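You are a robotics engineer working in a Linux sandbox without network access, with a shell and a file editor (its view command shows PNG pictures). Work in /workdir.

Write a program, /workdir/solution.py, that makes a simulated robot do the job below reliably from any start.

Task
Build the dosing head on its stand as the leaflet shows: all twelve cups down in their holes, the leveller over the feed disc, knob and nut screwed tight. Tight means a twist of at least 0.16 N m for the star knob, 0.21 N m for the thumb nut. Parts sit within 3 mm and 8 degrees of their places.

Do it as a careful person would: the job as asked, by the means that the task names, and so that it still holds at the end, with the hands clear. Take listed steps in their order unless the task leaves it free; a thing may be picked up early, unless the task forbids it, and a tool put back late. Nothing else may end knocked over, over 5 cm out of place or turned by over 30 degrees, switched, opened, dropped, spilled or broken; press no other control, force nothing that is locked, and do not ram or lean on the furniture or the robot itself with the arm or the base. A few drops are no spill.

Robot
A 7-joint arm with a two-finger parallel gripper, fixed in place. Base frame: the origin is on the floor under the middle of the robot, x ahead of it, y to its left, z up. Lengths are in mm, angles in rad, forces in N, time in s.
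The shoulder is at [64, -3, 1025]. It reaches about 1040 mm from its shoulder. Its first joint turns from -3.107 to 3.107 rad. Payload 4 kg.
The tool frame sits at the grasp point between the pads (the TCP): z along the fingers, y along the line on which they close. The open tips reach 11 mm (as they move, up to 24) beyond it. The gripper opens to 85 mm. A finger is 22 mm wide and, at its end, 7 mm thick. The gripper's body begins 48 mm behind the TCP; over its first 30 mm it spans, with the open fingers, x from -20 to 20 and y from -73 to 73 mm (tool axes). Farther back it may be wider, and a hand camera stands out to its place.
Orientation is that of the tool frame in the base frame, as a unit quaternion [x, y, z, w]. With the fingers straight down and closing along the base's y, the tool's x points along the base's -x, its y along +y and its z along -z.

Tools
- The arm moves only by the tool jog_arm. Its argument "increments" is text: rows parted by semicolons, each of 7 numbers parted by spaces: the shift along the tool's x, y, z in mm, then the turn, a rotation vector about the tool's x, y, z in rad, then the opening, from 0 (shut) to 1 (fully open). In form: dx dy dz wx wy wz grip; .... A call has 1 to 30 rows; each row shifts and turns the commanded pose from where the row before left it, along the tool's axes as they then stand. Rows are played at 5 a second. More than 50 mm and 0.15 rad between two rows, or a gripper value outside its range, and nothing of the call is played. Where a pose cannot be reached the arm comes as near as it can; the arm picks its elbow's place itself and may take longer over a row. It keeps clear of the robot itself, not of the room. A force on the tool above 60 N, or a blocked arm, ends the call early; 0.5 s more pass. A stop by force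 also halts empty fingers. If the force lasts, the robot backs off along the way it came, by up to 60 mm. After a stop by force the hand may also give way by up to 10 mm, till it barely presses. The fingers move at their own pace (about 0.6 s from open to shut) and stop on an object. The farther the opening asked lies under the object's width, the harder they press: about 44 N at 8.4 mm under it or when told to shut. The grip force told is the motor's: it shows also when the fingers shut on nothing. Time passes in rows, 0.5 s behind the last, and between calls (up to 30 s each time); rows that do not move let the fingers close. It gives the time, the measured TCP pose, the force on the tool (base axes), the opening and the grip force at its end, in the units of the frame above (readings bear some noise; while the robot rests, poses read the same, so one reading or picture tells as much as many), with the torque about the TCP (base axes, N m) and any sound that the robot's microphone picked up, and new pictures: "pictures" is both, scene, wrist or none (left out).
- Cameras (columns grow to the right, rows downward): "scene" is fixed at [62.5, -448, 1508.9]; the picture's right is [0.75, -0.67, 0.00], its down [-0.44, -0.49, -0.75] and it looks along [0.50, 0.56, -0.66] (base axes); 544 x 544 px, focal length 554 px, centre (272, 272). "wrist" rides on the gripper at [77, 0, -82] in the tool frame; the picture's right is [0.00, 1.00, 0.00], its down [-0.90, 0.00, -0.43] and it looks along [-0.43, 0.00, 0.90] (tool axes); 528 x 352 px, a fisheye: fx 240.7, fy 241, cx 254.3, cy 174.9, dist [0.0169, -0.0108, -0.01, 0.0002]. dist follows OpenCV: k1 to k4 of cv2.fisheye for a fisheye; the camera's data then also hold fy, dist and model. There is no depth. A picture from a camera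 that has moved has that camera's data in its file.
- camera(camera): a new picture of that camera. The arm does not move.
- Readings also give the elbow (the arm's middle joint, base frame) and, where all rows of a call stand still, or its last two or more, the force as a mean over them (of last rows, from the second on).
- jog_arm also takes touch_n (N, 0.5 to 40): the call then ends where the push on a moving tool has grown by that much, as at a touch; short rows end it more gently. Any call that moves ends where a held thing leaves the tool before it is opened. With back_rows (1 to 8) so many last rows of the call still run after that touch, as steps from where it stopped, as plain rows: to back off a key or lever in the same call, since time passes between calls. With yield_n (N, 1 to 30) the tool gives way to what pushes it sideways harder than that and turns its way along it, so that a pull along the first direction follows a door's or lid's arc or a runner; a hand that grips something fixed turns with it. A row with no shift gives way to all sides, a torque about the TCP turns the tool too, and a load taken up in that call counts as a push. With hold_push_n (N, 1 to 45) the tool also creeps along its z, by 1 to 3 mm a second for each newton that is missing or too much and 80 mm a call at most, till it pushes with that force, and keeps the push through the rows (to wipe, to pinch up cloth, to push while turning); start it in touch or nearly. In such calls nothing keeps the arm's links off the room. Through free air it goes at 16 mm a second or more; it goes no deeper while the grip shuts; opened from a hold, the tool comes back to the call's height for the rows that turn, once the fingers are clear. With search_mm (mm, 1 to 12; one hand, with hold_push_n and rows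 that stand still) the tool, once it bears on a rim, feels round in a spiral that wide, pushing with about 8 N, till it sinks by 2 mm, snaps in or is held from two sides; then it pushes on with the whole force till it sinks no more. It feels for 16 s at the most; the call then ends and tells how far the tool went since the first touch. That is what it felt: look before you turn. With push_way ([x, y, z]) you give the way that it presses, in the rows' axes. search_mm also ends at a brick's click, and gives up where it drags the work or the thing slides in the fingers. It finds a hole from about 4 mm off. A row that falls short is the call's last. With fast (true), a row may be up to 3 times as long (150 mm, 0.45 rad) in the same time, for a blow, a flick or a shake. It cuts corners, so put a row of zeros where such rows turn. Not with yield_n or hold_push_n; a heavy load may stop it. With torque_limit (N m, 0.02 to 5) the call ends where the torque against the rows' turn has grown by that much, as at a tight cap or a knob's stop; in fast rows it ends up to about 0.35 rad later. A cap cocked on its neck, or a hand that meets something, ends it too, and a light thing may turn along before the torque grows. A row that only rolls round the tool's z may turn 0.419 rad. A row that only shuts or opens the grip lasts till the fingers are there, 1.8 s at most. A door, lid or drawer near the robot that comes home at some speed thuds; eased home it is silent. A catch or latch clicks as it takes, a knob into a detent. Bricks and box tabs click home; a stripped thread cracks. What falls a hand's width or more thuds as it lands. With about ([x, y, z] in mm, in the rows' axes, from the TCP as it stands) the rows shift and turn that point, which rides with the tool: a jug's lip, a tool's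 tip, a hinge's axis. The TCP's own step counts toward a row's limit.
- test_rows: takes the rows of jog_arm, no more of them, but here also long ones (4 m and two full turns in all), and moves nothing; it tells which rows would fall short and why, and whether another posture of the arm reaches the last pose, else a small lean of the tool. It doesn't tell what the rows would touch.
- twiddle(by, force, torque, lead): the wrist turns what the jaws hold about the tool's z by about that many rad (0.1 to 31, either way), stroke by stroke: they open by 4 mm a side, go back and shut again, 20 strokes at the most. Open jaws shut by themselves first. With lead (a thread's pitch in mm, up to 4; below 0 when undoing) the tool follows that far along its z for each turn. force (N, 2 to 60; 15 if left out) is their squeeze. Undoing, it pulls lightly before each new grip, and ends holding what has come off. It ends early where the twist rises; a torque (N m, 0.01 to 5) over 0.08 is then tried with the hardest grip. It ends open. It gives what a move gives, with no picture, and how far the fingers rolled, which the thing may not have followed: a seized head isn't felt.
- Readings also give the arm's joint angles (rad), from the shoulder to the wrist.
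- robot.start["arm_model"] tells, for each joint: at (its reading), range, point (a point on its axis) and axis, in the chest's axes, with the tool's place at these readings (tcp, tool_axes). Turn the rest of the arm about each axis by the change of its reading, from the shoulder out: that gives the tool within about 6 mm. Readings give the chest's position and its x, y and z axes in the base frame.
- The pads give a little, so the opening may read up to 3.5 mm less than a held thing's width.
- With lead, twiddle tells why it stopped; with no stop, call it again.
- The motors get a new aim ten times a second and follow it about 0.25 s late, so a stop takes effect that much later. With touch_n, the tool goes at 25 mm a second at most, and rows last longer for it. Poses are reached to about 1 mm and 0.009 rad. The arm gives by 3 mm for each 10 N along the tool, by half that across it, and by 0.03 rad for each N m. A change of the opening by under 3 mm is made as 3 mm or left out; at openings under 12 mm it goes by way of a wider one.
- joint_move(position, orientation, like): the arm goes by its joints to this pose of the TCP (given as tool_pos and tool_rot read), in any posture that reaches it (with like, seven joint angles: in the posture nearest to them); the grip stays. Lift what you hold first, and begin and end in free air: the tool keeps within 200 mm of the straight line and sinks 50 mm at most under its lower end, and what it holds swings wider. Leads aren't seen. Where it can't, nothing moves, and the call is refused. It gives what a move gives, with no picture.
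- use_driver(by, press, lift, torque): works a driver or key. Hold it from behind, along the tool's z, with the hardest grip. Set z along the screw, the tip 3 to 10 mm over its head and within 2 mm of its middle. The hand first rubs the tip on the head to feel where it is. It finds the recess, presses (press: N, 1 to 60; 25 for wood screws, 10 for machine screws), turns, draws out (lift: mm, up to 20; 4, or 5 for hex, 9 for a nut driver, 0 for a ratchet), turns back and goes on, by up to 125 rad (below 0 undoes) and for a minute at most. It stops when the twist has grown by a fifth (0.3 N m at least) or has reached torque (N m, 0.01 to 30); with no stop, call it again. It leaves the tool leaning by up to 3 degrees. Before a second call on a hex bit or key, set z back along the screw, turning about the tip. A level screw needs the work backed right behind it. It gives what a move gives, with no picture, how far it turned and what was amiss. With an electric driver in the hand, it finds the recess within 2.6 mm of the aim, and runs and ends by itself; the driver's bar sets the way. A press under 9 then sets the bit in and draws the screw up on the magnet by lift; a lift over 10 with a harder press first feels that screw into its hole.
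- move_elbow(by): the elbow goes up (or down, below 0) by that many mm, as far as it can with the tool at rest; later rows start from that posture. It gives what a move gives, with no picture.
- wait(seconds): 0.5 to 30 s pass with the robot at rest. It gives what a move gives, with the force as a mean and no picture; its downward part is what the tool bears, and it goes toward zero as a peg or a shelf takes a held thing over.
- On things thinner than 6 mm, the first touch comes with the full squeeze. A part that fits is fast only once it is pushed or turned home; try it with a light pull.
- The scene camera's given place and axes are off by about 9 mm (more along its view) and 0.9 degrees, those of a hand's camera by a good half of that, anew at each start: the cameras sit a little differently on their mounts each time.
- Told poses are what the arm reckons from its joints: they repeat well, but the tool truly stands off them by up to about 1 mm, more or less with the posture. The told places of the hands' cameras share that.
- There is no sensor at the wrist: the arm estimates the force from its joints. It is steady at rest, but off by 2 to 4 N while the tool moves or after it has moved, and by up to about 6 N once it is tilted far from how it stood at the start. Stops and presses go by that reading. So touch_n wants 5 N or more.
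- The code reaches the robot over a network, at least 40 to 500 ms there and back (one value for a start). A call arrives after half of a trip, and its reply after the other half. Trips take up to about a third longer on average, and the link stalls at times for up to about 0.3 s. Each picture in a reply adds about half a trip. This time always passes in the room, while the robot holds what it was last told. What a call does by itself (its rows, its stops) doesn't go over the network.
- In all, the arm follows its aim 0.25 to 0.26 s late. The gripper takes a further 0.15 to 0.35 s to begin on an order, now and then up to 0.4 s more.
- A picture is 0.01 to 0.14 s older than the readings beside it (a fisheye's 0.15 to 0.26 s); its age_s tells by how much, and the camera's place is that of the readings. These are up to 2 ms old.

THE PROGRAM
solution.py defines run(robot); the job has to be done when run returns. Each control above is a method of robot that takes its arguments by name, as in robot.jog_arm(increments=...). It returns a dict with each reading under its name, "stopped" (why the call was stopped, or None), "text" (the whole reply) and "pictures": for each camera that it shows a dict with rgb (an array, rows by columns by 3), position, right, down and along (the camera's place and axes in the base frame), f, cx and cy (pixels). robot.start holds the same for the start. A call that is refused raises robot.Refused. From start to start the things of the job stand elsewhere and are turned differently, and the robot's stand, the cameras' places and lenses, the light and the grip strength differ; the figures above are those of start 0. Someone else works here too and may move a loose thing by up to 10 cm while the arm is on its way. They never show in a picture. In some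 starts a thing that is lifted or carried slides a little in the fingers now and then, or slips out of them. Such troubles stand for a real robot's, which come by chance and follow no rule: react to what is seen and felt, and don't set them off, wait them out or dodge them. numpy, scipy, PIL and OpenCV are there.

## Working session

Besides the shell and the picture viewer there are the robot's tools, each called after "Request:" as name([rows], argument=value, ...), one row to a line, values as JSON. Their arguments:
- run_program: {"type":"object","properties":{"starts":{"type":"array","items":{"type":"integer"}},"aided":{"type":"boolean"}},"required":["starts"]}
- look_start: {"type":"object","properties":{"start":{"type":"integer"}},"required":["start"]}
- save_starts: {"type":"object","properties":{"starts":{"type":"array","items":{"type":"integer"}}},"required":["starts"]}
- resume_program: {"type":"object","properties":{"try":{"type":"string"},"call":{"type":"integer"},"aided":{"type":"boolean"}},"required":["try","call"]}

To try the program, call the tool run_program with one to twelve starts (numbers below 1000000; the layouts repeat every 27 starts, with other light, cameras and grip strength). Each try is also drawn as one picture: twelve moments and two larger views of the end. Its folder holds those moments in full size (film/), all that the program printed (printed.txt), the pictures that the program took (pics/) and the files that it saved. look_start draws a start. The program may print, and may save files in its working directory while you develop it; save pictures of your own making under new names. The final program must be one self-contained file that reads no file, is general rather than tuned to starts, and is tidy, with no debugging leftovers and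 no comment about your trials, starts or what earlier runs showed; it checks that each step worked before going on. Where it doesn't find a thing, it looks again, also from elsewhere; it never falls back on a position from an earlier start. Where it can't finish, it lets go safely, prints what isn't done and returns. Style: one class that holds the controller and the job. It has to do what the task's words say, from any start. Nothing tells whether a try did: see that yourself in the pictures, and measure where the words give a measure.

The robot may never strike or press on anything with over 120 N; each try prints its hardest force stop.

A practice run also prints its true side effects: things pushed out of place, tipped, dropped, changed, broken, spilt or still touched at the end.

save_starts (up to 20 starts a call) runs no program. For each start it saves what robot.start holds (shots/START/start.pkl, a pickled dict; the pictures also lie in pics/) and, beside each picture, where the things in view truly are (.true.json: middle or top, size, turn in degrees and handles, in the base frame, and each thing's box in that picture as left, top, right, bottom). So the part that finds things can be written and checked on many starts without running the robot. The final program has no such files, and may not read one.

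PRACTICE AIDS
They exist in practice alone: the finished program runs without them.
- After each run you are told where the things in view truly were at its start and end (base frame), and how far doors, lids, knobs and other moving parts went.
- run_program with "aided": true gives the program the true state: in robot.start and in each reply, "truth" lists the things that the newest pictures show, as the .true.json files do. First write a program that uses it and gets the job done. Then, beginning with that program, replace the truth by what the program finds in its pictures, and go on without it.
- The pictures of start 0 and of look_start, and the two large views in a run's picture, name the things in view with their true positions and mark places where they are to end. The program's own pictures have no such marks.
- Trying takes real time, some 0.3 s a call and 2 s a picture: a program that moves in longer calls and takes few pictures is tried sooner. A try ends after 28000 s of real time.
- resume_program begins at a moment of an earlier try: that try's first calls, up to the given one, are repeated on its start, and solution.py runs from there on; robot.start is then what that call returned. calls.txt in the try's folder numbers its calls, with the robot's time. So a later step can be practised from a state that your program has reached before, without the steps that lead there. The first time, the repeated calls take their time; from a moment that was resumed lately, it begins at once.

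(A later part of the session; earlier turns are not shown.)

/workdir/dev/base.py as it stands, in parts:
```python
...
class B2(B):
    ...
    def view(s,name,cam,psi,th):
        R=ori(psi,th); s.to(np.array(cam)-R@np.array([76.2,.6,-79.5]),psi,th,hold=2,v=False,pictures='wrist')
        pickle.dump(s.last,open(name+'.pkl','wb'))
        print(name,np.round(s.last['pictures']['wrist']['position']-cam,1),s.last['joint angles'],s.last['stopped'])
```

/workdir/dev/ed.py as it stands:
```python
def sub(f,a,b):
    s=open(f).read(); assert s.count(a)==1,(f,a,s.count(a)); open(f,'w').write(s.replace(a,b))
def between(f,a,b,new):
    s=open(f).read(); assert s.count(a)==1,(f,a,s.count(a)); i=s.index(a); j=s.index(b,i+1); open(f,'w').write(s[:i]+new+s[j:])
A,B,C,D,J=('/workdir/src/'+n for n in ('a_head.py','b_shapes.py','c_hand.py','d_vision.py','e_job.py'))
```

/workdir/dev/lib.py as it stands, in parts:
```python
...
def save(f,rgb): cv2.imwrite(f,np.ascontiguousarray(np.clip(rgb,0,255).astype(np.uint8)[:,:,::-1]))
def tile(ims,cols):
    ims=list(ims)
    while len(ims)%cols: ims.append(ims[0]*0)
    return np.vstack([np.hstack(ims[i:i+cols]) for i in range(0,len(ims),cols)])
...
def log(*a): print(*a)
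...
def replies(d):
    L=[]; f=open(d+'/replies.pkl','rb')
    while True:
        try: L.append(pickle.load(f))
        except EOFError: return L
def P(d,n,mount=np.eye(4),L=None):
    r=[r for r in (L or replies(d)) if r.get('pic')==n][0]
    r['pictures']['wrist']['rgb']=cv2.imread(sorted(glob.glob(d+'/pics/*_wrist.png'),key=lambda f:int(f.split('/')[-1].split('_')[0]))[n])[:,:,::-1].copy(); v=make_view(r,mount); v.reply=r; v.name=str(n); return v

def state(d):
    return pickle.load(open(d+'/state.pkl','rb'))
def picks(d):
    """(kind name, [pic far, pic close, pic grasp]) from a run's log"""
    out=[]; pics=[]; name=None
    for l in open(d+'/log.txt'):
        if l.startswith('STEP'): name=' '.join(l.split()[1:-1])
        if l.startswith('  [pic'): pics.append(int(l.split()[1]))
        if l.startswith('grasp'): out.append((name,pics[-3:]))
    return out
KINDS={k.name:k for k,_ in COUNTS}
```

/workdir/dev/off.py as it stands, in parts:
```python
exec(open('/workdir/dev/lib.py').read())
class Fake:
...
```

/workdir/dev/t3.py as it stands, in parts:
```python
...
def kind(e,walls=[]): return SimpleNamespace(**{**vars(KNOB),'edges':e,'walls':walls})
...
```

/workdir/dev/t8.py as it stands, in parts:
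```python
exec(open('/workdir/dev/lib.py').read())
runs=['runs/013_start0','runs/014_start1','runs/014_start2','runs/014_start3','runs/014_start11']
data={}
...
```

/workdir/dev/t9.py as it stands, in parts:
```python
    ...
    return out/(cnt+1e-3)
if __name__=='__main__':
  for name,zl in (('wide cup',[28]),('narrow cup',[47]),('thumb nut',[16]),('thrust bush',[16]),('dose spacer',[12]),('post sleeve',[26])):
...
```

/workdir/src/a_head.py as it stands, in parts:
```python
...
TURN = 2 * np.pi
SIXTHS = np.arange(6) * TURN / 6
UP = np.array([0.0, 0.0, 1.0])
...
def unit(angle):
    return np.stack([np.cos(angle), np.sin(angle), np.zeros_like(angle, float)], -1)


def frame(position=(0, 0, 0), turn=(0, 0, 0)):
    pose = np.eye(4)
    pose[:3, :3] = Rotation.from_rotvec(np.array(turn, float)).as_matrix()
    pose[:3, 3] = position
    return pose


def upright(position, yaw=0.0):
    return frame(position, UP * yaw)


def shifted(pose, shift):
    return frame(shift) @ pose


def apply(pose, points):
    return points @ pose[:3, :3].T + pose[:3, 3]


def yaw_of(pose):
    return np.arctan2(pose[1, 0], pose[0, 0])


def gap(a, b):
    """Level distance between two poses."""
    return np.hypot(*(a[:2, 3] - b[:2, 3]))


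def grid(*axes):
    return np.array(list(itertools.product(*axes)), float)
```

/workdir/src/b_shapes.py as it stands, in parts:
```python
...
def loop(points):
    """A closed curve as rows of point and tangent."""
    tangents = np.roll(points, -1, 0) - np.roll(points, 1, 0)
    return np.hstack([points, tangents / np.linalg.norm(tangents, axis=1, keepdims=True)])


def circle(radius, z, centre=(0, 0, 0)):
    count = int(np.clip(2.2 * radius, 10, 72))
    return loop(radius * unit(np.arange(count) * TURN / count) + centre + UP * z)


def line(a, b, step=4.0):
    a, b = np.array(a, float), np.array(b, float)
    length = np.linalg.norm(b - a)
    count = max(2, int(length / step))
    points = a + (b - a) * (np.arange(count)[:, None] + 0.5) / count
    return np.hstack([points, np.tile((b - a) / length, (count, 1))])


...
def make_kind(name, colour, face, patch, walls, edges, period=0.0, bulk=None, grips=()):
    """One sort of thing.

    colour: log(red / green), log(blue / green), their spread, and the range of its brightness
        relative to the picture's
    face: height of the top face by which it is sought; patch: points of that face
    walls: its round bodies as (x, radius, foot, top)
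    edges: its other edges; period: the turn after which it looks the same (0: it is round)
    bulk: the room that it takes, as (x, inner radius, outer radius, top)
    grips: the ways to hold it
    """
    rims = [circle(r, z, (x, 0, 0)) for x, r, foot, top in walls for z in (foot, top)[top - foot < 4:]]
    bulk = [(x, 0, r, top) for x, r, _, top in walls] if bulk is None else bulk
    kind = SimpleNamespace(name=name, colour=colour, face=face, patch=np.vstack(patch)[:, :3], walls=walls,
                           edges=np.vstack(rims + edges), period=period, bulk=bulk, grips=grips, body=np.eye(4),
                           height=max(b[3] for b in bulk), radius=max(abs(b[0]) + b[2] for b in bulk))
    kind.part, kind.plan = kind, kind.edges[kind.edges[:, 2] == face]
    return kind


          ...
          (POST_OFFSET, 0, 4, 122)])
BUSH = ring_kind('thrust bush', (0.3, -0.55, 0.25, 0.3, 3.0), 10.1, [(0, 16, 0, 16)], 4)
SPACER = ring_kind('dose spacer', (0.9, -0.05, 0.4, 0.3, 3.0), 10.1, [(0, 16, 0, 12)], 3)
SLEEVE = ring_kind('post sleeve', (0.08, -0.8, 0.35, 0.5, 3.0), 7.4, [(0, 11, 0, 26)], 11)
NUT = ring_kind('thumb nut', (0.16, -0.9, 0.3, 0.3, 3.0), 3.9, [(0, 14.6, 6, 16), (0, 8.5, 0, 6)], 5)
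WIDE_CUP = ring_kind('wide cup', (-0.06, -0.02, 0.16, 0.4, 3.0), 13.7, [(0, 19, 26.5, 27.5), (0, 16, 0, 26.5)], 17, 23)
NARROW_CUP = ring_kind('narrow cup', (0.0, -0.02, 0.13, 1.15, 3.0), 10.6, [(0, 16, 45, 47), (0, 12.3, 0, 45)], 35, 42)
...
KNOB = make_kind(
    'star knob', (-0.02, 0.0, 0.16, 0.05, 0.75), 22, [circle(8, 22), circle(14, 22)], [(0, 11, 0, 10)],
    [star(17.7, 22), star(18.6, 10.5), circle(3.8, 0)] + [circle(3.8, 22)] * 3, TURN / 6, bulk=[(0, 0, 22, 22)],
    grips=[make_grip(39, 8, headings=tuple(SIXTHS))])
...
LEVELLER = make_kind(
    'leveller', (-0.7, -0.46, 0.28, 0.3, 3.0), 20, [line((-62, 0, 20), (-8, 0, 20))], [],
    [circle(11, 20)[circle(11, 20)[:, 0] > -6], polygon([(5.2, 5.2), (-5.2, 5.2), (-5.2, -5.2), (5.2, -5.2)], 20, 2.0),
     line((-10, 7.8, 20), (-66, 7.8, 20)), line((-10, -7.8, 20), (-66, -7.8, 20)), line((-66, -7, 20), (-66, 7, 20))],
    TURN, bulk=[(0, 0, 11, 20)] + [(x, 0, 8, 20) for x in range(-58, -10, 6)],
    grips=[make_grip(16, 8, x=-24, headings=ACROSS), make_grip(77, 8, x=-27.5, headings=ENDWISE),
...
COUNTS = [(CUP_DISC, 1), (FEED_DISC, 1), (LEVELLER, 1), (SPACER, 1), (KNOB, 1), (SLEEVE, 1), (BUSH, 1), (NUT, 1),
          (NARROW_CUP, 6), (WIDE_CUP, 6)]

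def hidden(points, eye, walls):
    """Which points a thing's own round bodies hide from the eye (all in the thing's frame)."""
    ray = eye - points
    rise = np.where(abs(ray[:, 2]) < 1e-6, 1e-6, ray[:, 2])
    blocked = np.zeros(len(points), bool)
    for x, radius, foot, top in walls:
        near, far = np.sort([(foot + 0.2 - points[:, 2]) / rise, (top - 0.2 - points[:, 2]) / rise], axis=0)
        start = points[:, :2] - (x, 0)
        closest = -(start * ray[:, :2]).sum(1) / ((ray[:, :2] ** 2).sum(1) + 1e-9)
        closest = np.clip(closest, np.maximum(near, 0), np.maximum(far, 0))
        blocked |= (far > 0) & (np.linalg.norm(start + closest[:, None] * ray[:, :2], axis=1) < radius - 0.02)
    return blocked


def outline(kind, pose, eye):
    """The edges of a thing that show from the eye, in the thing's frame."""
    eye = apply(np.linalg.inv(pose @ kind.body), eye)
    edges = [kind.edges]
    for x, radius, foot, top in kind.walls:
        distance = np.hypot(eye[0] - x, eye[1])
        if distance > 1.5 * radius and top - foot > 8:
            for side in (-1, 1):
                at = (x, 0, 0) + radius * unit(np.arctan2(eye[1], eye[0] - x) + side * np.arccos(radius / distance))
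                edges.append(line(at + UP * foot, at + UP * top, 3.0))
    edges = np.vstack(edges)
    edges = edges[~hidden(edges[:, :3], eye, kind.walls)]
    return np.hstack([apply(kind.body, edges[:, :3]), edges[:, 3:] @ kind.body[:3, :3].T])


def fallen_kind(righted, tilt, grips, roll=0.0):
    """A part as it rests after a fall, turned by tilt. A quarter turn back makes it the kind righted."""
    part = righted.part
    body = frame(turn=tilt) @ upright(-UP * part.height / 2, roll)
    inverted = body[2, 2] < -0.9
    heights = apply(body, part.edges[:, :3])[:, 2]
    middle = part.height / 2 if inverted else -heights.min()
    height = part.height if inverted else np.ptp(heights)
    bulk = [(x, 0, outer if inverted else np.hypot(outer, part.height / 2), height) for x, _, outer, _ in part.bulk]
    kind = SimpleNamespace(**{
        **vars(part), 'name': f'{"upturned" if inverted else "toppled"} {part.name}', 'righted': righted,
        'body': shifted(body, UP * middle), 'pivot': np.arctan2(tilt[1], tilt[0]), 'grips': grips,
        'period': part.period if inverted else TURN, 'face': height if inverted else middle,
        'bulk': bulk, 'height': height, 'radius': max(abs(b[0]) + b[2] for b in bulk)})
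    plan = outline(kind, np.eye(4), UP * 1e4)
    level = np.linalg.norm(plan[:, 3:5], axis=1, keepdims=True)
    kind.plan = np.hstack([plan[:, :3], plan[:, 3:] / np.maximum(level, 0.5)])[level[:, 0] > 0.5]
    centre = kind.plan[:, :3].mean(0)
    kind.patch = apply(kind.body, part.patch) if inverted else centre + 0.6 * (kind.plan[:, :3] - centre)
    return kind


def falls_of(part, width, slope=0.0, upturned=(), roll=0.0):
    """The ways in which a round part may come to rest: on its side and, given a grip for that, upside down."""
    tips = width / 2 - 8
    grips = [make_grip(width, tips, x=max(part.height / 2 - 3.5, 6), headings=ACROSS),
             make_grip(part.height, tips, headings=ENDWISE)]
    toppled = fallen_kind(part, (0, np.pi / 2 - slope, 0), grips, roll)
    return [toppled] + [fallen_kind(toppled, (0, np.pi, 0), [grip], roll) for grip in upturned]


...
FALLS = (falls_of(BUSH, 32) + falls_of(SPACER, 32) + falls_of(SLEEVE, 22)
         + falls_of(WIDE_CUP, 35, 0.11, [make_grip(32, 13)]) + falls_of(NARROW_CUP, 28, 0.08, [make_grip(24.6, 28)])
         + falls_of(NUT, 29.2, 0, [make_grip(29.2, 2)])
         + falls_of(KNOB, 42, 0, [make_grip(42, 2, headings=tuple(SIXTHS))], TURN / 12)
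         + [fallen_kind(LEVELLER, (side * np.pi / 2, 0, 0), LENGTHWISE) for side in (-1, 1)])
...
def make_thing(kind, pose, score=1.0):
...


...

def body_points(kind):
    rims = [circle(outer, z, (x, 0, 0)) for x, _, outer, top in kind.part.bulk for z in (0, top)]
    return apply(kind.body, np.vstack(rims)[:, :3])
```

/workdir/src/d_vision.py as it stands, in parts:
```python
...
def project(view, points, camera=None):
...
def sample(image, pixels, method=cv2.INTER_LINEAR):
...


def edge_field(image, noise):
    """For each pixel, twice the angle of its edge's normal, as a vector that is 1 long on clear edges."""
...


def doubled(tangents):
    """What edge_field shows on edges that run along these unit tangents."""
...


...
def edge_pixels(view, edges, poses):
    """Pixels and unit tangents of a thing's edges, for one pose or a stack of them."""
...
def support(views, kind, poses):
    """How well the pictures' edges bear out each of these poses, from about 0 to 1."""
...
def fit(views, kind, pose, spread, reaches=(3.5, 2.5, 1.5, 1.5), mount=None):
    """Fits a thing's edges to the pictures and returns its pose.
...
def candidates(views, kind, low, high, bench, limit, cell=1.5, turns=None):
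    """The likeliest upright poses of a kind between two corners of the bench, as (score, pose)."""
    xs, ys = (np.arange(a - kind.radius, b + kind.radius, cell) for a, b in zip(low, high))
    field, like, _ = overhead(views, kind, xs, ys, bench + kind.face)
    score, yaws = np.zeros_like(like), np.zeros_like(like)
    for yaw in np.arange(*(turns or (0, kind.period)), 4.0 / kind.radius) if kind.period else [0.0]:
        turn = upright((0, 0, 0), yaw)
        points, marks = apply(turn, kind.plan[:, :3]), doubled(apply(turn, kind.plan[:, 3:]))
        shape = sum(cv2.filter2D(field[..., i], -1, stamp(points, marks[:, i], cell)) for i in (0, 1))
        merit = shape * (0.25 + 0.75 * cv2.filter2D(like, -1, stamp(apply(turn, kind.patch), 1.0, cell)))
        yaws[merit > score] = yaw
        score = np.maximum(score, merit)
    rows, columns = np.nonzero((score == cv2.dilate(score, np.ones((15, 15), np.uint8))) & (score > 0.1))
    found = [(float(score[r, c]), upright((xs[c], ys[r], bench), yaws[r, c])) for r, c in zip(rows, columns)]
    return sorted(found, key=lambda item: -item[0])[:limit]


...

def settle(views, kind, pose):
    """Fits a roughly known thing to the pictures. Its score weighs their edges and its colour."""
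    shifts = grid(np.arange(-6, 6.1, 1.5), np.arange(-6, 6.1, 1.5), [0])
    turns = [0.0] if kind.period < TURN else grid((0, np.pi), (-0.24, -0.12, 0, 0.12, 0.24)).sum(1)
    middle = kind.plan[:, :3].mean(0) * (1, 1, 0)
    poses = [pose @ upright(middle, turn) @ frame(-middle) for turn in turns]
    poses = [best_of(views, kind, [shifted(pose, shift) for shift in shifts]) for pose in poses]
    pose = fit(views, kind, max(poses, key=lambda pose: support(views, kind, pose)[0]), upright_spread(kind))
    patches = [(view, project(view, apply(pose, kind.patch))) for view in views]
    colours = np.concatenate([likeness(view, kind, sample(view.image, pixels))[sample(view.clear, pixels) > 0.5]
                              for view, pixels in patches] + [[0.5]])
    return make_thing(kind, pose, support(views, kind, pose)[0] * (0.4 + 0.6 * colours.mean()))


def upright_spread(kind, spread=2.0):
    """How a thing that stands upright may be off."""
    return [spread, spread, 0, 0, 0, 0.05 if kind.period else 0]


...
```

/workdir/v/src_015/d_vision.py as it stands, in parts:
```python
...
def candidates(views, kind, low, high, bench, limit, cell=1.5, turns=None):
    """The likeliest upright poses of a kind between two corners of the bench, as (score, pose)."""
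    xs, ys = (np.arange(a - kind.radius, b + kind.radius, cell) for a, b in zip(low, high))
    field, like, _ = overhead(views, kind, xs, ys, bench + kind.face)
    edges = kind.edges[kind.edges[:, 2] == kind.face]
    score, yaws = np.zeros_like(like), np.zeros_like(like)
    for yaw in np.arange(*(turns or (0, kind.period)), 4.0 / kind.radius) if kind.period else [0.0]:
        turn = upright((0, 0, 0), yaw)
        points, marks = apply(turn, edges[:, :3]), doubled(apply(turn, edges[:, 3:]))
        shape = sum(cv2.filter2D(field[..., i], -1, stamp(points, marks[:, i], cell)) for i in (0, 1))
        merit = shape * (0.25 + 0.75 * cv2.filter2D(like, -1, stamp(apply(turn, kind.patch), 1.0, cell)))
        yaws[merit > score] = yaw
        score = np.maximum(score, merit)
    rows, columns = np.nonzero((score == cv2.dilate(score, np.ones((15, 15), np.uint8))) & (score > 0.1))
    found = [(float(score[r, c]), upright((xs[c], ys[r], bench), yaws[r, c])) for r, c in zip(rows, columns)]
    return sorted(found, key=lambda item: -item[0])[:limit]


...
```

View /tmp/a.png

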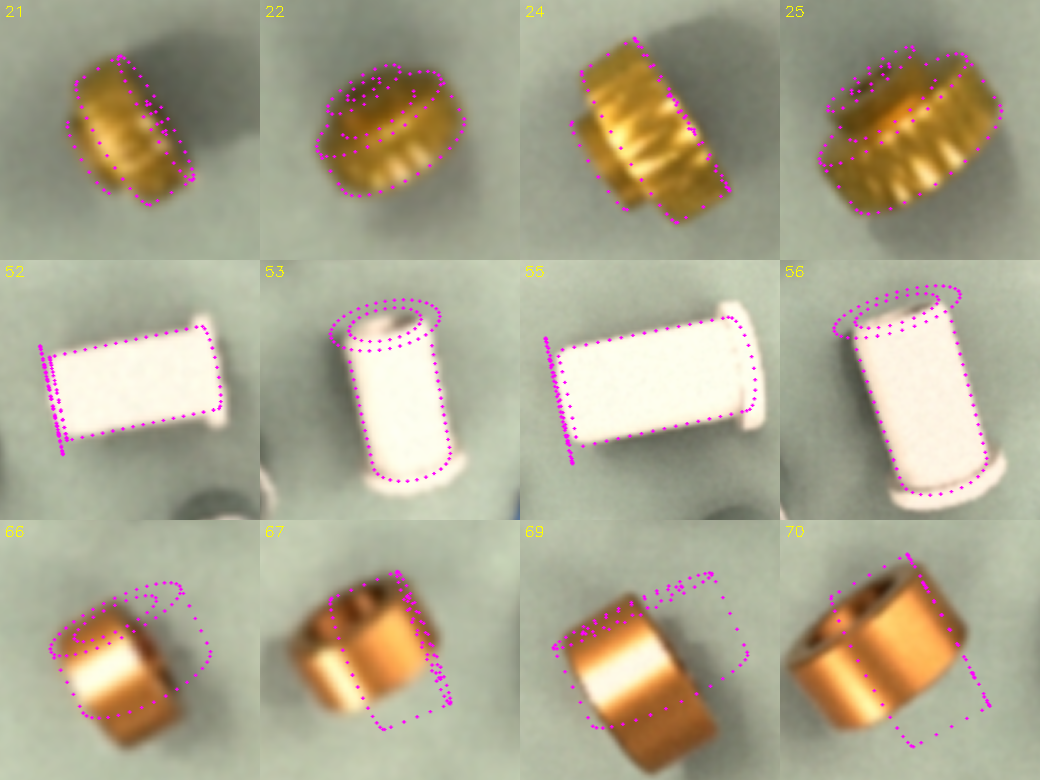

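```bash
cd /workdir && cat > /tmp/f.py <<'E'
exec(open('/workdir/dev/lib.py').read())
def fg(view):
    logs=np.log(view.image+8); f=np.stack([logs[...,0]-logs[...,1],logs[...,2]-logs[...,1],logs.mean(-1)],-1)
    small=cv2.resize(np.clip(view.image,0,255).astype(np.uint8),None,fx=.25,fy=.25,interpolation=cv2.INTER_AREA)
    ok=cv2.resize(view.clear,small.shape[1::-1],interpolation=cv2.INTER_AREA)>.9
    small[~ok]=np.median(small[ok],axis=0)
    b=np.log(cv2.resize(cv2.medianBlur(small,31),view.image.shape[1::-1]).astype(np.float32)+8)
    d=logs-b; light=d.mean(-1); ch=np.hypot(d[...,0]-d[...,1],d[...,2]-d[...,1])
    return ch,light
ims=[]
def add(v,p):
    uv=project(v,p[None])[0]; dist=np.linalg.norm(v.camera[:3,3]-p); sc=170/(100*240/dist); ch,li=fg(v)
    W=lambda im: cv2.warpAffine(np.clip(im,0,255).astype(np.uint8),np.array([[sc,0,85-uv[0]*sc],[0,sc,85-uv[1]*sc]]),(170,170),flags=cv2.INTER_CUBIC)
    ims.extend([W(v.image),W(np.dstack([ch*1600]*3))])
d='runs/017_start5'; S=state(d); L=replies(d)
for name,spot,a,b in S['notes'][1:4]:
    for n in (a,b): add(P(d,n,S['mount'],L),spot+UP*15)
for d in ['runs/015_start15','runs/015_start4','runs/015_start6','runs/015_start7','runs/014_start1','runs/014_start2','runs/014_start3','runs/014_start11','runs/015_start24']:
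    L=replies(d); m=state(d)['mount']
    seen=eval([l for l in open(d+'/log.txt') if l.startswith('seen')][0][5:])
    V_=[P(d,n,m,L) for n in range(1,13)]
    for name in ('wide cup','star knob'):
        xy=[s[1] for s in seen if s[0]==name][0]; p=np.array([*xy,755.])
        c=[(abs(gap(v.camera,frame(p))-170),i) for i,v in enumerate(V_) if sample(v.clear,project(v,p[None]+grid((-30,30),(-30,30),[0]))).min()>.9]
        add(V_[min(c)[1]] if c else V_[0],p)
save('/tmp/a.png',tile(ims,8))
E
python3 /tmp/f.py
```

```text
(no output)
```

View /tmp/a.png

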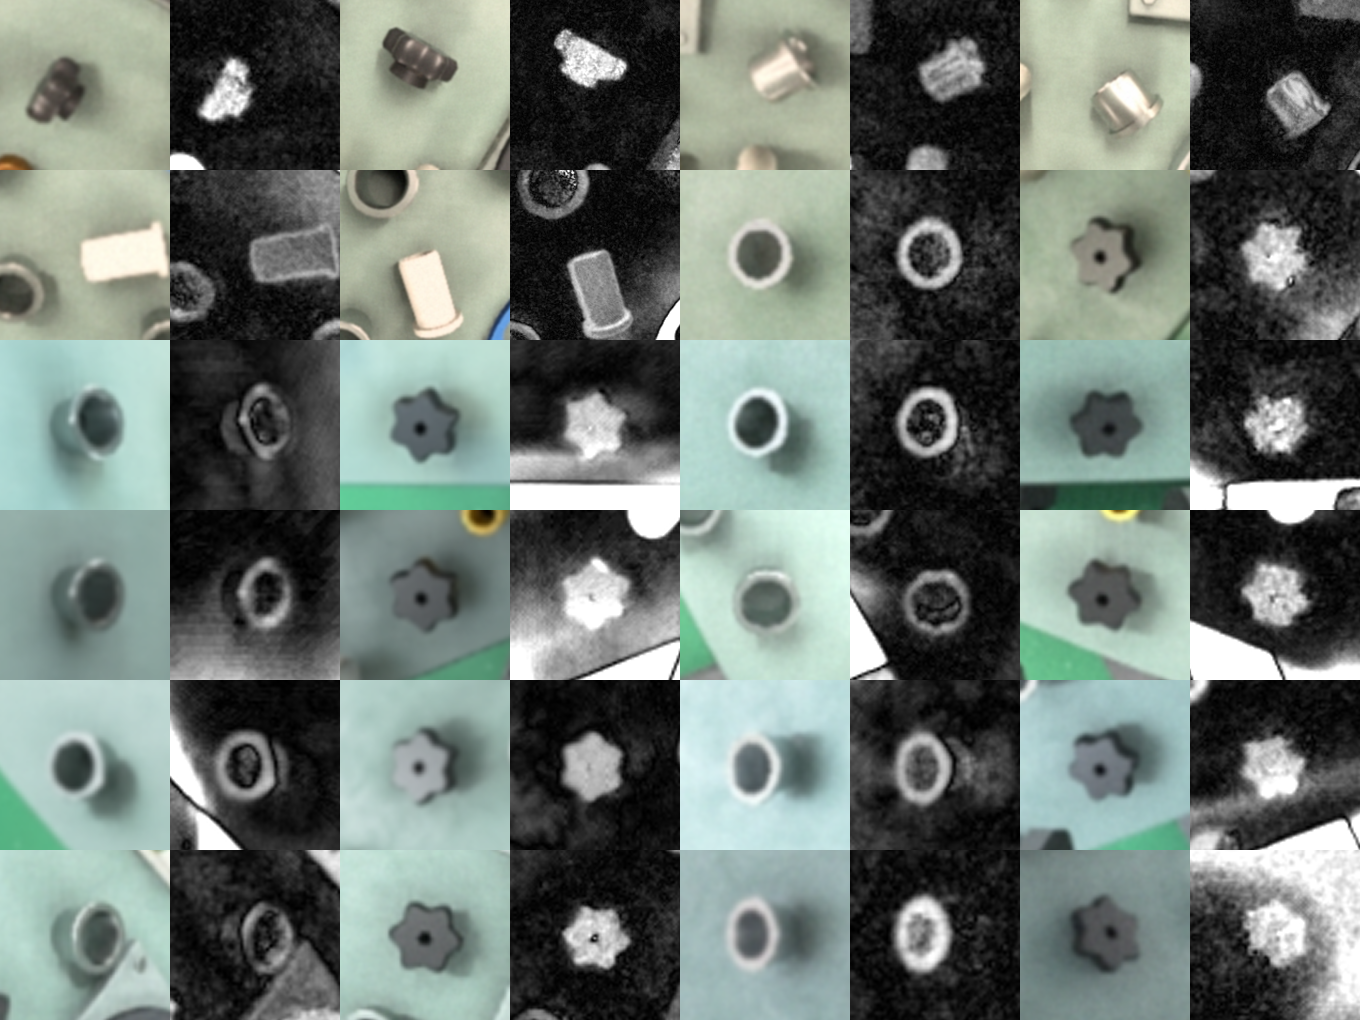

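```bash
cd /workdir && cat > /tmp/r.py <<'E'
exec(open('/workdir/dev/lib.py').read())
def solids(part):
    if part is KNOB: return [(0,0,11,0,10),(0,0,16,10.5,22)]+[(*(15.5*unit(a))[:2],5.8,11,21.5) for a in SIXTHS]
    if part is LEVELLER: return [(0,0,11,0,20)]+[(x,0,7.5,14,20) for x in range(-59,-10,4)]
    return [(x,0,r,f,t) for x,r,f,t in part.walls]
SOL={p.name:[np.vstack([circle(r,z,(x,y,0))[:,:3] for z in (f,t)]) for x,y,r,f,t in solids(p)] for p,_ in COUNTS}
def contour(view,kind,pose):
    hulls=[project(view,apply(pose@kind.body,s)) for s in SOL[kind.part.name]]
    corner=np.vstack(hulls).min(0)-1
    mask=np.zeros((4*(np.ptp(np.vstack(hulls),axis=0)+2)).astype(int)[::-1],np.uint8)
    for h in hulls: cv2.fillConvexPoly(mask,cv2.convexHull(np.round((h-corner)*4).astype(np.int32)),1)
    c=max(cv2.findContours(mask,cv2.RETR_EXTERNAL,cv2.CHAIN_APPROX_NONE)[0],key=len)[:,0]/4+corner
    return loop(c[::5])
def search(views,kind,spot,reach=15,step=1.5,yaws=None):
    shifts=grid(np.arange(-reach,reach+.1,step),np.arange(-reach,reach+.1,step),[0]); best=(-9,)
    mid=np.array([-27.,0,0]) if kind.part is LEVELLER else np.zeros(3)
    for yaw in (yaws if yaws is not None else np.arange(0,kind.period,0.13) if kind.period else [0.]):
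        pose=upright(spot,yaw)@frame(-mid); tot=0; cnt=0; out=0
        for v in views:
            c=contour(v,kind,pose); mv=project(v,spot+UP*kind.height/2+shifts)-project(v,spot+UP*kind.height/2)
            px=c[:,:2]+mv[:,None]; cl=sample(v.clear,px)
            tot=tot+((sample(v.field,px)*doubled(c[:,2:])).sum(-1)*cl).sum(1); cnt=cnt+np.maximum(cl.sum(1),.4*len(c))
        sc=tot/cnt; i=sc.argmax()
        if sc[i]>best[0]: best=(sc[i],shifted(pose,shifts[i]))
    return best
def show(v,kind,pose,size=200):
    uv=contour(v,kind,pose)[:,:2]; m=(uv.min(0)+uv.max(0))/2; h=np.ptp(uv,axis=0).max()/2+10; sc=size/(2*h)
    im=cv2.warpAffine(np.clip(v.image,0,255).astype(np.uint8),np.array([[sc,0,size/2-m[0]*sc],[0,sc,size/2-m[1]*sc]]),(size,size),flags=cv2.INTER_CUBIC)
    for u in (uv-m)*sc+size/2: cv2.circle(im,(int(u[0]*16),int(u[1]*16)),14,(255,0,255),-1,cv2.LINE_AA,4)
    return im
if __name__=='__main__':
  d='runs/017_start5'; S=state(d); L=replies(d); ims=[]
  off={'thumb nut':(7,-7),'star knob':(-10,2),'wide cup':(11,-8),'narrow cup':(17,-16),'thrust bush':(8,1)}
  for name,spot,a,b in S['notes']:
    vs=[P(d,n,S['mount'],L) for n in range(a,b+1)]; part=KINDS[name]; t0=time.time(); spot=spot+(*off[name],0)
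    for sel in (vs[:3],vs[3:],vs):
        res=[(*search(sel,kind,spot,12),kind) for kind in [part]+[k for k in FALLS if k.part is part]]
        print(name,len(sel),[(k.name.split()[0],round(float(s),2),round(float(support(sel,k,p)[0]),2)) for s,p,k in res])
    s,p,k=res[1]; print('   flip',search(vs,k,spot,12,yaws=yaw_of(p)+np.pi+np.array([-.13,0,.13]))[0], round(time.time()-t0,1))
    ims+=[show(v,k,p) for v in vs]
  save('/tmp/a.png',tile(ims,5))
E
python3 /tmp/r.py
```

```text
thumb nut 3 [('thumb', 0.68, 0.61), ('toppled', 0.8, 0.54), ('upturned', 0.59, 0.45)]
thumb nut 2 [('thumb', 0.52, 0.47), ('toppled', 0.75, 0.46), ('upturned', 0.49, 0.36)]
thumb nut 5 [('thumb', 0.59, 0.55), ('toppled', 0.77, 0.51), ('upturned', 0.53, 0.4)]
   flip 0.5767862601531893 0.6
star knob 3 [('star', 0.37, 0.21), ('toppled', 0.8, 0.32), ('upturned', 0.35, 0.19)]
star knob 2 [('star', 0.32, 0.3), ('toppled', 0.65, 0.36), ('upturned', 0.33, 0.26)]
star knob 5 [('star', 0.33, 0.23), ('toppled', 0.72, 0.34), ('upturned', 0.31, 0.29)]
   flip 0.2756692983175697 1.1
wide cup 3 [('wide', 0.38, 0.25), ('toppled', 0.45, 0.39), ('upturned', 0.39, 0.3)]
wide cup 2 [('wide', 0.39, 0.28), ('toppled', 0.44, 0.3), ('upturned', 0.39, 0.19)]
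wide cup 5 [('wide', 0.38, 0.25), ('toppled', 0.41, 0.33), ('upturned', 0.35, 0.31)]
   flip 0.30966528370384605 0.8
narrow cup 3 [('narrow', 0.3, 0.21), ('toppled', 0.79, 0.68), ('upturned', 0.34, 0.27)]
narrow cup 2 [('narrow', 0.28, 0.21), ('toppled', 0.89, 0.69), ('upturned', 0.31, 0.19)]
narrow cup 5 [('narrow', 0.26, 0.22), ('toppled', 0.84, 0.69), ('upturned', 0.3, 0.25)]
   flip 0.5880827703743968 0.9
thrust bush 3 [('thrust', 0.58, 0.52), ('toppled', 0.83, 0.59)]
thrust bush 2 [('thrust', 0.49, 0.48), ('toppled', 0.82, 0.65)]
thrust bush 5 [('thrust', 0.53, 0.5), ('toppled', 0.82, 0.61)]
   flip 0.8249639103492142 0.6
```

View /tmp/a.png

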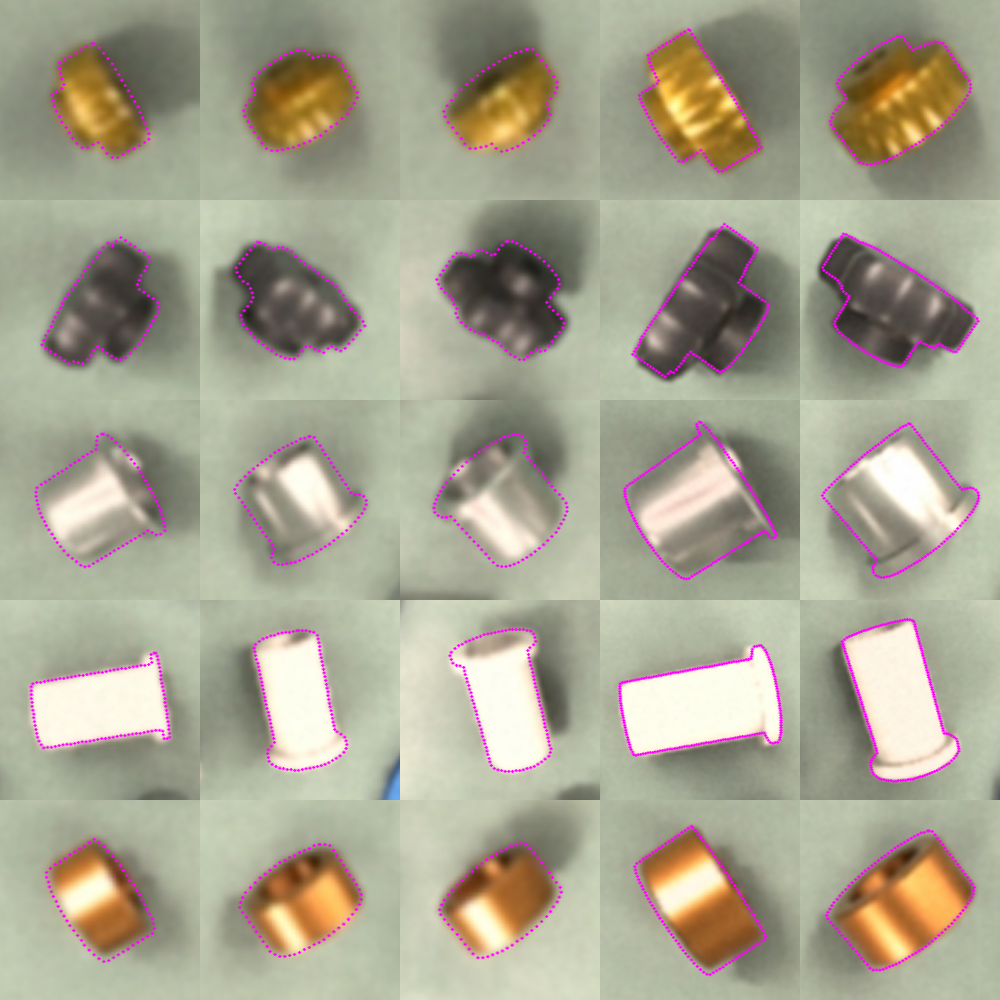

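```bash
cd /workdir && python3 - <<'E'
exec(open('dev/ed.py').read())
sub(B,"    kind.part, kind.plan = kind, kind.edges[kind.edges[:, 2] == face]\n","    kind.part, kind.solids = kind, []\n")
sub(D,"    score, yaws = np.zeros_like(like), np.zeros_like(like)\n","    edges = kind.edges[kind.edges[:, 2] == kind.face]\n    score, yaws = np.zeros_like(like), np.zeros_like(like)\n")
sub(D,"apply(turn, kind.plan[:, :3]), doubled(apply(turn, kind.plan[:, 3:]))","apply(turn, edges[:, :3]), doubled(apply(turn, edges[:, 3:]))")
between(B,"def outline(","def fallen_kind(",'''def silhouette(solids, eye):
    """The contour of convex solids as the eye sees them, laid in a plane through their middle."""
    ray = np.vstack(solids).mean(0) - eye
    depth = np.linalg.norm(ray)
    camera = frame(eye, (0, np.arccos(ray[2] / depth), 0))
    camera[:3, :3] = upright(eye, np.arctan2(ray[1], ray[0]))[:3, :3] @ camera[:3, :3]
    mask = np.zeros((480, 480), np.uint8)
    for solid in solids:
        local = apply(np.linalg.inv(camera), solid)
        cv2.fillConvexPoly(mask, cv2.convexHull((240.5 + 4 * depth * local[:, :2] / local[:, 2:]).astype(np.int32)), 1)
    contour = max(cv2.findContours(mask, cv2.RETR_EXTERNAL, cv2.CHAIN_APPROX_NONE)[0], key=len)[::6, 0]
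    return loop(apply(camera, np.column_stack([(contour - 240) / 4, np.full(len(contour), depth)])))


def outline(kind, pose, eye):
    """The edges of a thing that show from the eye, in the thing's frame."""
    if kind.solids:
        return silhouette(kind.solids, apply(np.linalg.inv(pose), eye))
    eye = apply(np.linalg.inv(pose @ kind.body), eye)
    edges = [kind.edges]
    for x, radius, foot, top in kind.walls:
        distance = np.hypot(eye[0] - x, eye[1])
        if distance > 1.5 * radius and top - foot > 10:
            for side in (-1, 1):
                at = (x, 0, 0) + radius * unit(np.arctan2(eye[1], eye[0] - x) + side * np.arccos(radius / distance))
                edges.append(line(at + UP * foot, at + UP * top, 3.0))
    edges = np.vstack(edges)
    edges = edges[~hidden(edges[:, :3], eye, kind.walls)]
    return np.hstack([apply(kind.body, edges[:, :3]), edges[:, 3:] @ kind.body[:3, :3].T])


def solids_of(part):
    """A part as a few convex solids, each given by its points."""
    rounds = [(x, 0, radius, foot, top) for x, radius, foot, top in part.walls]
    if part is KNOB:
        rounds += [(x, y, 5.8, 11, 21.5) for x, y, _ in 15.5 * unit(SIXTHS)]
    solids = [np.vstack([circle(radius, z, (x, y, 0))[:, :3] for z in heights]) for x, y, radius, *heights in rounds]
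    if part is LEVELLER:
        solids = [body_points(part)[:48], grid((-66, 0), (-7.8, 7.8), (14, 20)), grid((-66, -35), (-2, 2), (0, 14))]
    return solids


''')
between(B,"def fallen_kind(","def falls_of(",'''def fallen_kind(righted, tilt, grips, roll=0.0):
    """A part as it rests after a fall, turned by tilt. A quarter turn back makes it the kind righted.

    On its side it is known by its silhouette, upside down by its edges.
    """
    part = righted.part
    body = frame(turn=tilt) @ upright(-UP * part.height / 2, roll)
    inverted = body[2, 2] < -0.9
    heights = apply(body, np.vstack(solids_of(part)))[:, 2]
    body, height = shifted(body, -UP * heights.min()), np.ptp(heights)
    bulk = [(x, 0, outer if inverted else np.hypot(outer, part.height / 2), height) for x, _, outer, _ in part.bulk]
    solids = [apply(body, solid) for solid in solids_of(part)]
    return SimpleNamespace(**{
        **vars(part), 'name': f'{"upturned" if inverted else "toppled"} {part.name}', 'righted': righted, 'body': body,
        'pivot': np.arctan2(tilt[1], tilt[0]), 'grips': grips, 'period': part.period if inverted else TURN,
        'solids': [] if inverted else solids, 'patch': apply(body, part.patch), 'face': height / 2, 'height': height,
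        'bulk': bulk, 'radius': max(abs(b[0]) + b[2] for b in bulk)})


''')
between(D,"def settle(","def upright_spread(",'''def settle(views, kind, point):
    """The thing of this kind, with its middle near a point, that the pictures bear out best."""
    shifts = grid(np.arange(-13.5, 14, 1.5), np.arange(-13.5, 14, 1.5), [0])
    middle = body_points(kind).mean(0) * (1, 1, 0)
    tries = []
    for yaw in np.arange(0, kind.period, 3 / kind.radius) if kind.period else [0.0]:
        poses = np.repeat([upright(point, yaw) @ frame(-middle)], len(shifts), axis=0)
        poses[:, :3, 3] += shifts
        scores = support(views, kind, poses)
        tries.append((scores.max(), poses[scores.argmax()]))
    poses = [pose for _, pose in sorted(tries, key=lambda item: -item[0])[:4]]
    poses += [fit(views, kind, pose, upright_spread(kind, 1.0), (2, 1.5)) for pose in poses]
    return max((make_thing(kind, pose, support(views, kind, pose)[0]) for pose in poses), key=lambda thing: thing.score)


''')
E
cat > /tmp/r.py <<'E'
exec(open('/workdir/dev/lib.py').read())
def amp(v,g):
    lum=v.image.mean(-1,keepdims=True); im=lum+g*cv2.GaussianBlur(v.image-lum,(0,0),0.8)
    v=SimpleNamespace(**vars(v)); v.field=edge_field(im,3.0*(1+g/4)/1.25); return v
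def test(tag,vs,part,spot):
    for g in (1,4,8):
        w=[amp(v,g) for v in vs] if g>1 else vs
        res=[settle(w,kind,spot) for kind in [part]+[k for k in FALLS if k.part is part]]
        print(tag if g==1 else '',[round(float(t.score),2) for t in res],end=' ')
    print()
d='runs/017_start5'; S=state(d); L=replies(d)
off={'thumb nut':(7,-7),'star knob':(-10,2),'wide cup':(11,-8),'narrow cup':(17,-16),'thrust bush':(8,1)}
for name,spot,a,b in S['notes']:
    test('TOPPLED '+name,[P(d,n,S['mount'],L) for n in range(a,a+3)],KINDS[name],spot+(*off[name],0))
for d in ['runs/015_start15','runs/015_start4','runs/014_start1']:
    L=replies(d); m=state(d)['mount']
    seen=eval([l for l in open(d+'/log.txt') if l.startswith('seen')][0][5:])
    V_=[P(d,n,m,L) for n in range(1,17)]
    for name in ('wide cup','narrow cup','star knob','thumb nut','thrust bush','post sleeve','dose spacer','leveller'):
        xy=[s[1] for s in seen if s[0]==name][0]; p=np.array([*xy,740.])
        if name=='leveller': continue
        vs=sorted([v for v in V_ if sample(v.clear,project(v,p[None]+grid((-25,25),(-25,25),[10]))).min()>.9],key=lambda v:gap(v.camera,frame(p)))[:3]
        test('upright '+name,vs,KINDS[name],p)
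E
time python3 /tmp/r.py
```

```text
Traceback (most recent call last):
  File "/tmp/r.py", line 1, in <module>
    exec(open('/workdir/dev/lib.py').read())
    ~~~~^^^^^^^^^^^^^^^^^^^^^^^^^^^^^^^^^^^^
  File "<string>", line 2, in <module>
  File "<string>", line 268, in <module>
  File "<string>", line 243, in fallen_kind
  File "<string>", line 231, in solids_of
NameError: name 'body_points' is not defined

real	0m0.536s
user	0m0.578s
sys	0m0.057s
```

```bash
cd /workdir && python3 - <<'E'
exec(open('dev/ed.py').read())
s=open(B).read(); i=s.index("def body_points("); f=s[i:].rstrip()+"\n\n\n"; assert f.count('def ')==1
s=s[:i].rstrip()+"\n"; s=s.replace("def hidden(",f+"def hidden(",1); open(B,'w').write(s)
E
time python3 /tmp/r.py
```

```text
TOPPLED thumb nut [0.6, 0.8, 0.43]  [0.58, 0.85, 0.44]  [0.55, 0.87, 0.44] 
TOPPLED star knob [0.27, 0.83, 0.31]  [0.25, 0.82, 0.28]  [0.24, 0.8, 0.27] 
TOPPLED wide cup [0.29, 0.46, 0.34]  [0.3, 0.48, 0.35]  [0.31, 0.49, 0.35] 
TOPPLED narrow cup [0.23, 0.79, 0.3]  [0.23, 0.82, 0.28]  [0.22, 0.83, 0.29] 
TOPPLED thrust bush [0.52, 0.86]  [0.6, 0.89]  [0.61, 0.9] 
upright wide cup [0.76, 0.49, 0.6]  [0.78, 0.51, 0.61]  [0.79, 0.52, 0.63] 
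upright narrow cup [0.81, 0.51, 0.67]  [0.83, 0.54, 0.71]  [0.83, 0.54, 0.73] 
upright star knob [0.7, 0.37, 0.4]  [0.71, 0.38, 0.42]  [0.71, 0.4, 0.43] 
upright thumb nut [0.9, 0.7, 0.66]  [0.96, 0.78, 0.79]  [0.97, 0.79, 0.81] 
upright thrust bush [0.91, 0.68]  [0.95, 0.76]  [0.96, 0.77] 
upright post sleeve [0.86, 0.69]  [0.88, 0.8]  [0.86, 0.81] 
upright dose spacer [0.92, 0.93]  [0.93, 0.96]  [0.91, 0.96] 
upright wide cup [0.78, 0.55, 0.72]  [0.81, 0.56, 0.73]  [0.81, 0.55, 0.73] 
upright narrow cup [0.81, 0.34, 0.68]  [0.86, 0.38, 0.74]  [0.88, 0.41, 0.77] 
upright star knob [0.75, 0.39, 0.44]  [0.76, 0.39, 0.47]  [0.75, 0.42, 0.48] 
upright thumb nut [0.9, 0.7, 0.7]  [0.96, 0.78, 0.81]  [0.97, 0.79, 0.83] 
upright thrust bush [0.89, 0.65]  [0.94, 0.74]  [0.94, 0.77] 
upright post sleeve [0.87, 0.69]  [0.86, 0.76]  [0.84, 0.77] 
upright dose spacer [0.94, 0.69]  [0.94, 0.73]  [0.93, 0.72] 
upright wide cup [0.77, 0.61, 0.77]  [0.8, 0.6, 0.79]  [0.82, 0.59, 0.79] 
upright narrow cup [0.84, 0.28, 0.7]  [0.86, 0.26, 0.72]  [0.87, 0.24, 0.73] 
upright star knob [0.67, 0.5, 0.39]  [0.67, 0.49, 0.39]  [0.66, 0.48, 0.39] 
upright thumb nut [0.82, 0.64, 0.61]  [0.86, 0.67, 0.72]  [0.86, 0.68, 0.75] 
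upright thrust bush [0.88, 0.66]  [0.95, 0.76]  [0.96, 0.77] 
upright post sleeve [0.91, 0.57]  [0.91, 0.64]  [0.9, 0.65] 
upright dose spacer [0.9, 0.71]  [0.91, 0.82]  [0.89, 0.83] 
real	0m59.988s
user	0m55.059s
sys	0m3.770s
```

```bash
cd /workdir && cat > /tmp/r2.py <<'E'
exec(open('/workdir/dev/lib.py').read())
d='runs/017_start5'; S=state(d); L=replies(d)
name,spot,a,b=S['notes'][2]; vs=[P(d,n,S['mount'],L) for n in range(a,b+1)]
kind=[k for k in FALLS if k.name=='toppled wide cup'][0]
t=settle(vs,kind,spot+(11,-8,0)); print(t.score,t.pose[:3,3]); ims=[];ims2=[]
for v in vs[1:]:
    uv,tg=edge_pixels(v,outline(kind,t.pose,v.camera[:3,3]),t.pose); ag=(sample(v.field,uv)*doubled(tg)).sum(-1); size=340
    m=(uv.min(0)+uv.max(0))/2; h=np.ptp(uv,axis=0).max()/2+8; sc=size/(2*h)
    im=cv2.warpAffine(np.clip(v.image,0,255).astype(np.uint8),np.array([[sc,0,size/2-m[0]*sc],[0,sc,size/2-m[1]*sc]]),(size,size),flags=cv2.INTER_CUBIC); ims2.append(im.copy())
    for u,g in zip((uv-m)*sc+size/2,ag): cv2.circle(im,(int(u[0]),int(u[1])),2,(0,0,255) if g>.5 else (255,255,0) if g>0 else (255,0,0),-1)
    ims.append(im)
save('/tmp/a.png',tile(ims2+ims,4))
E
python3 /tmp/r2.py
```

```text
0.42231559345066455 [535.91  44.51 740.  ]
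```

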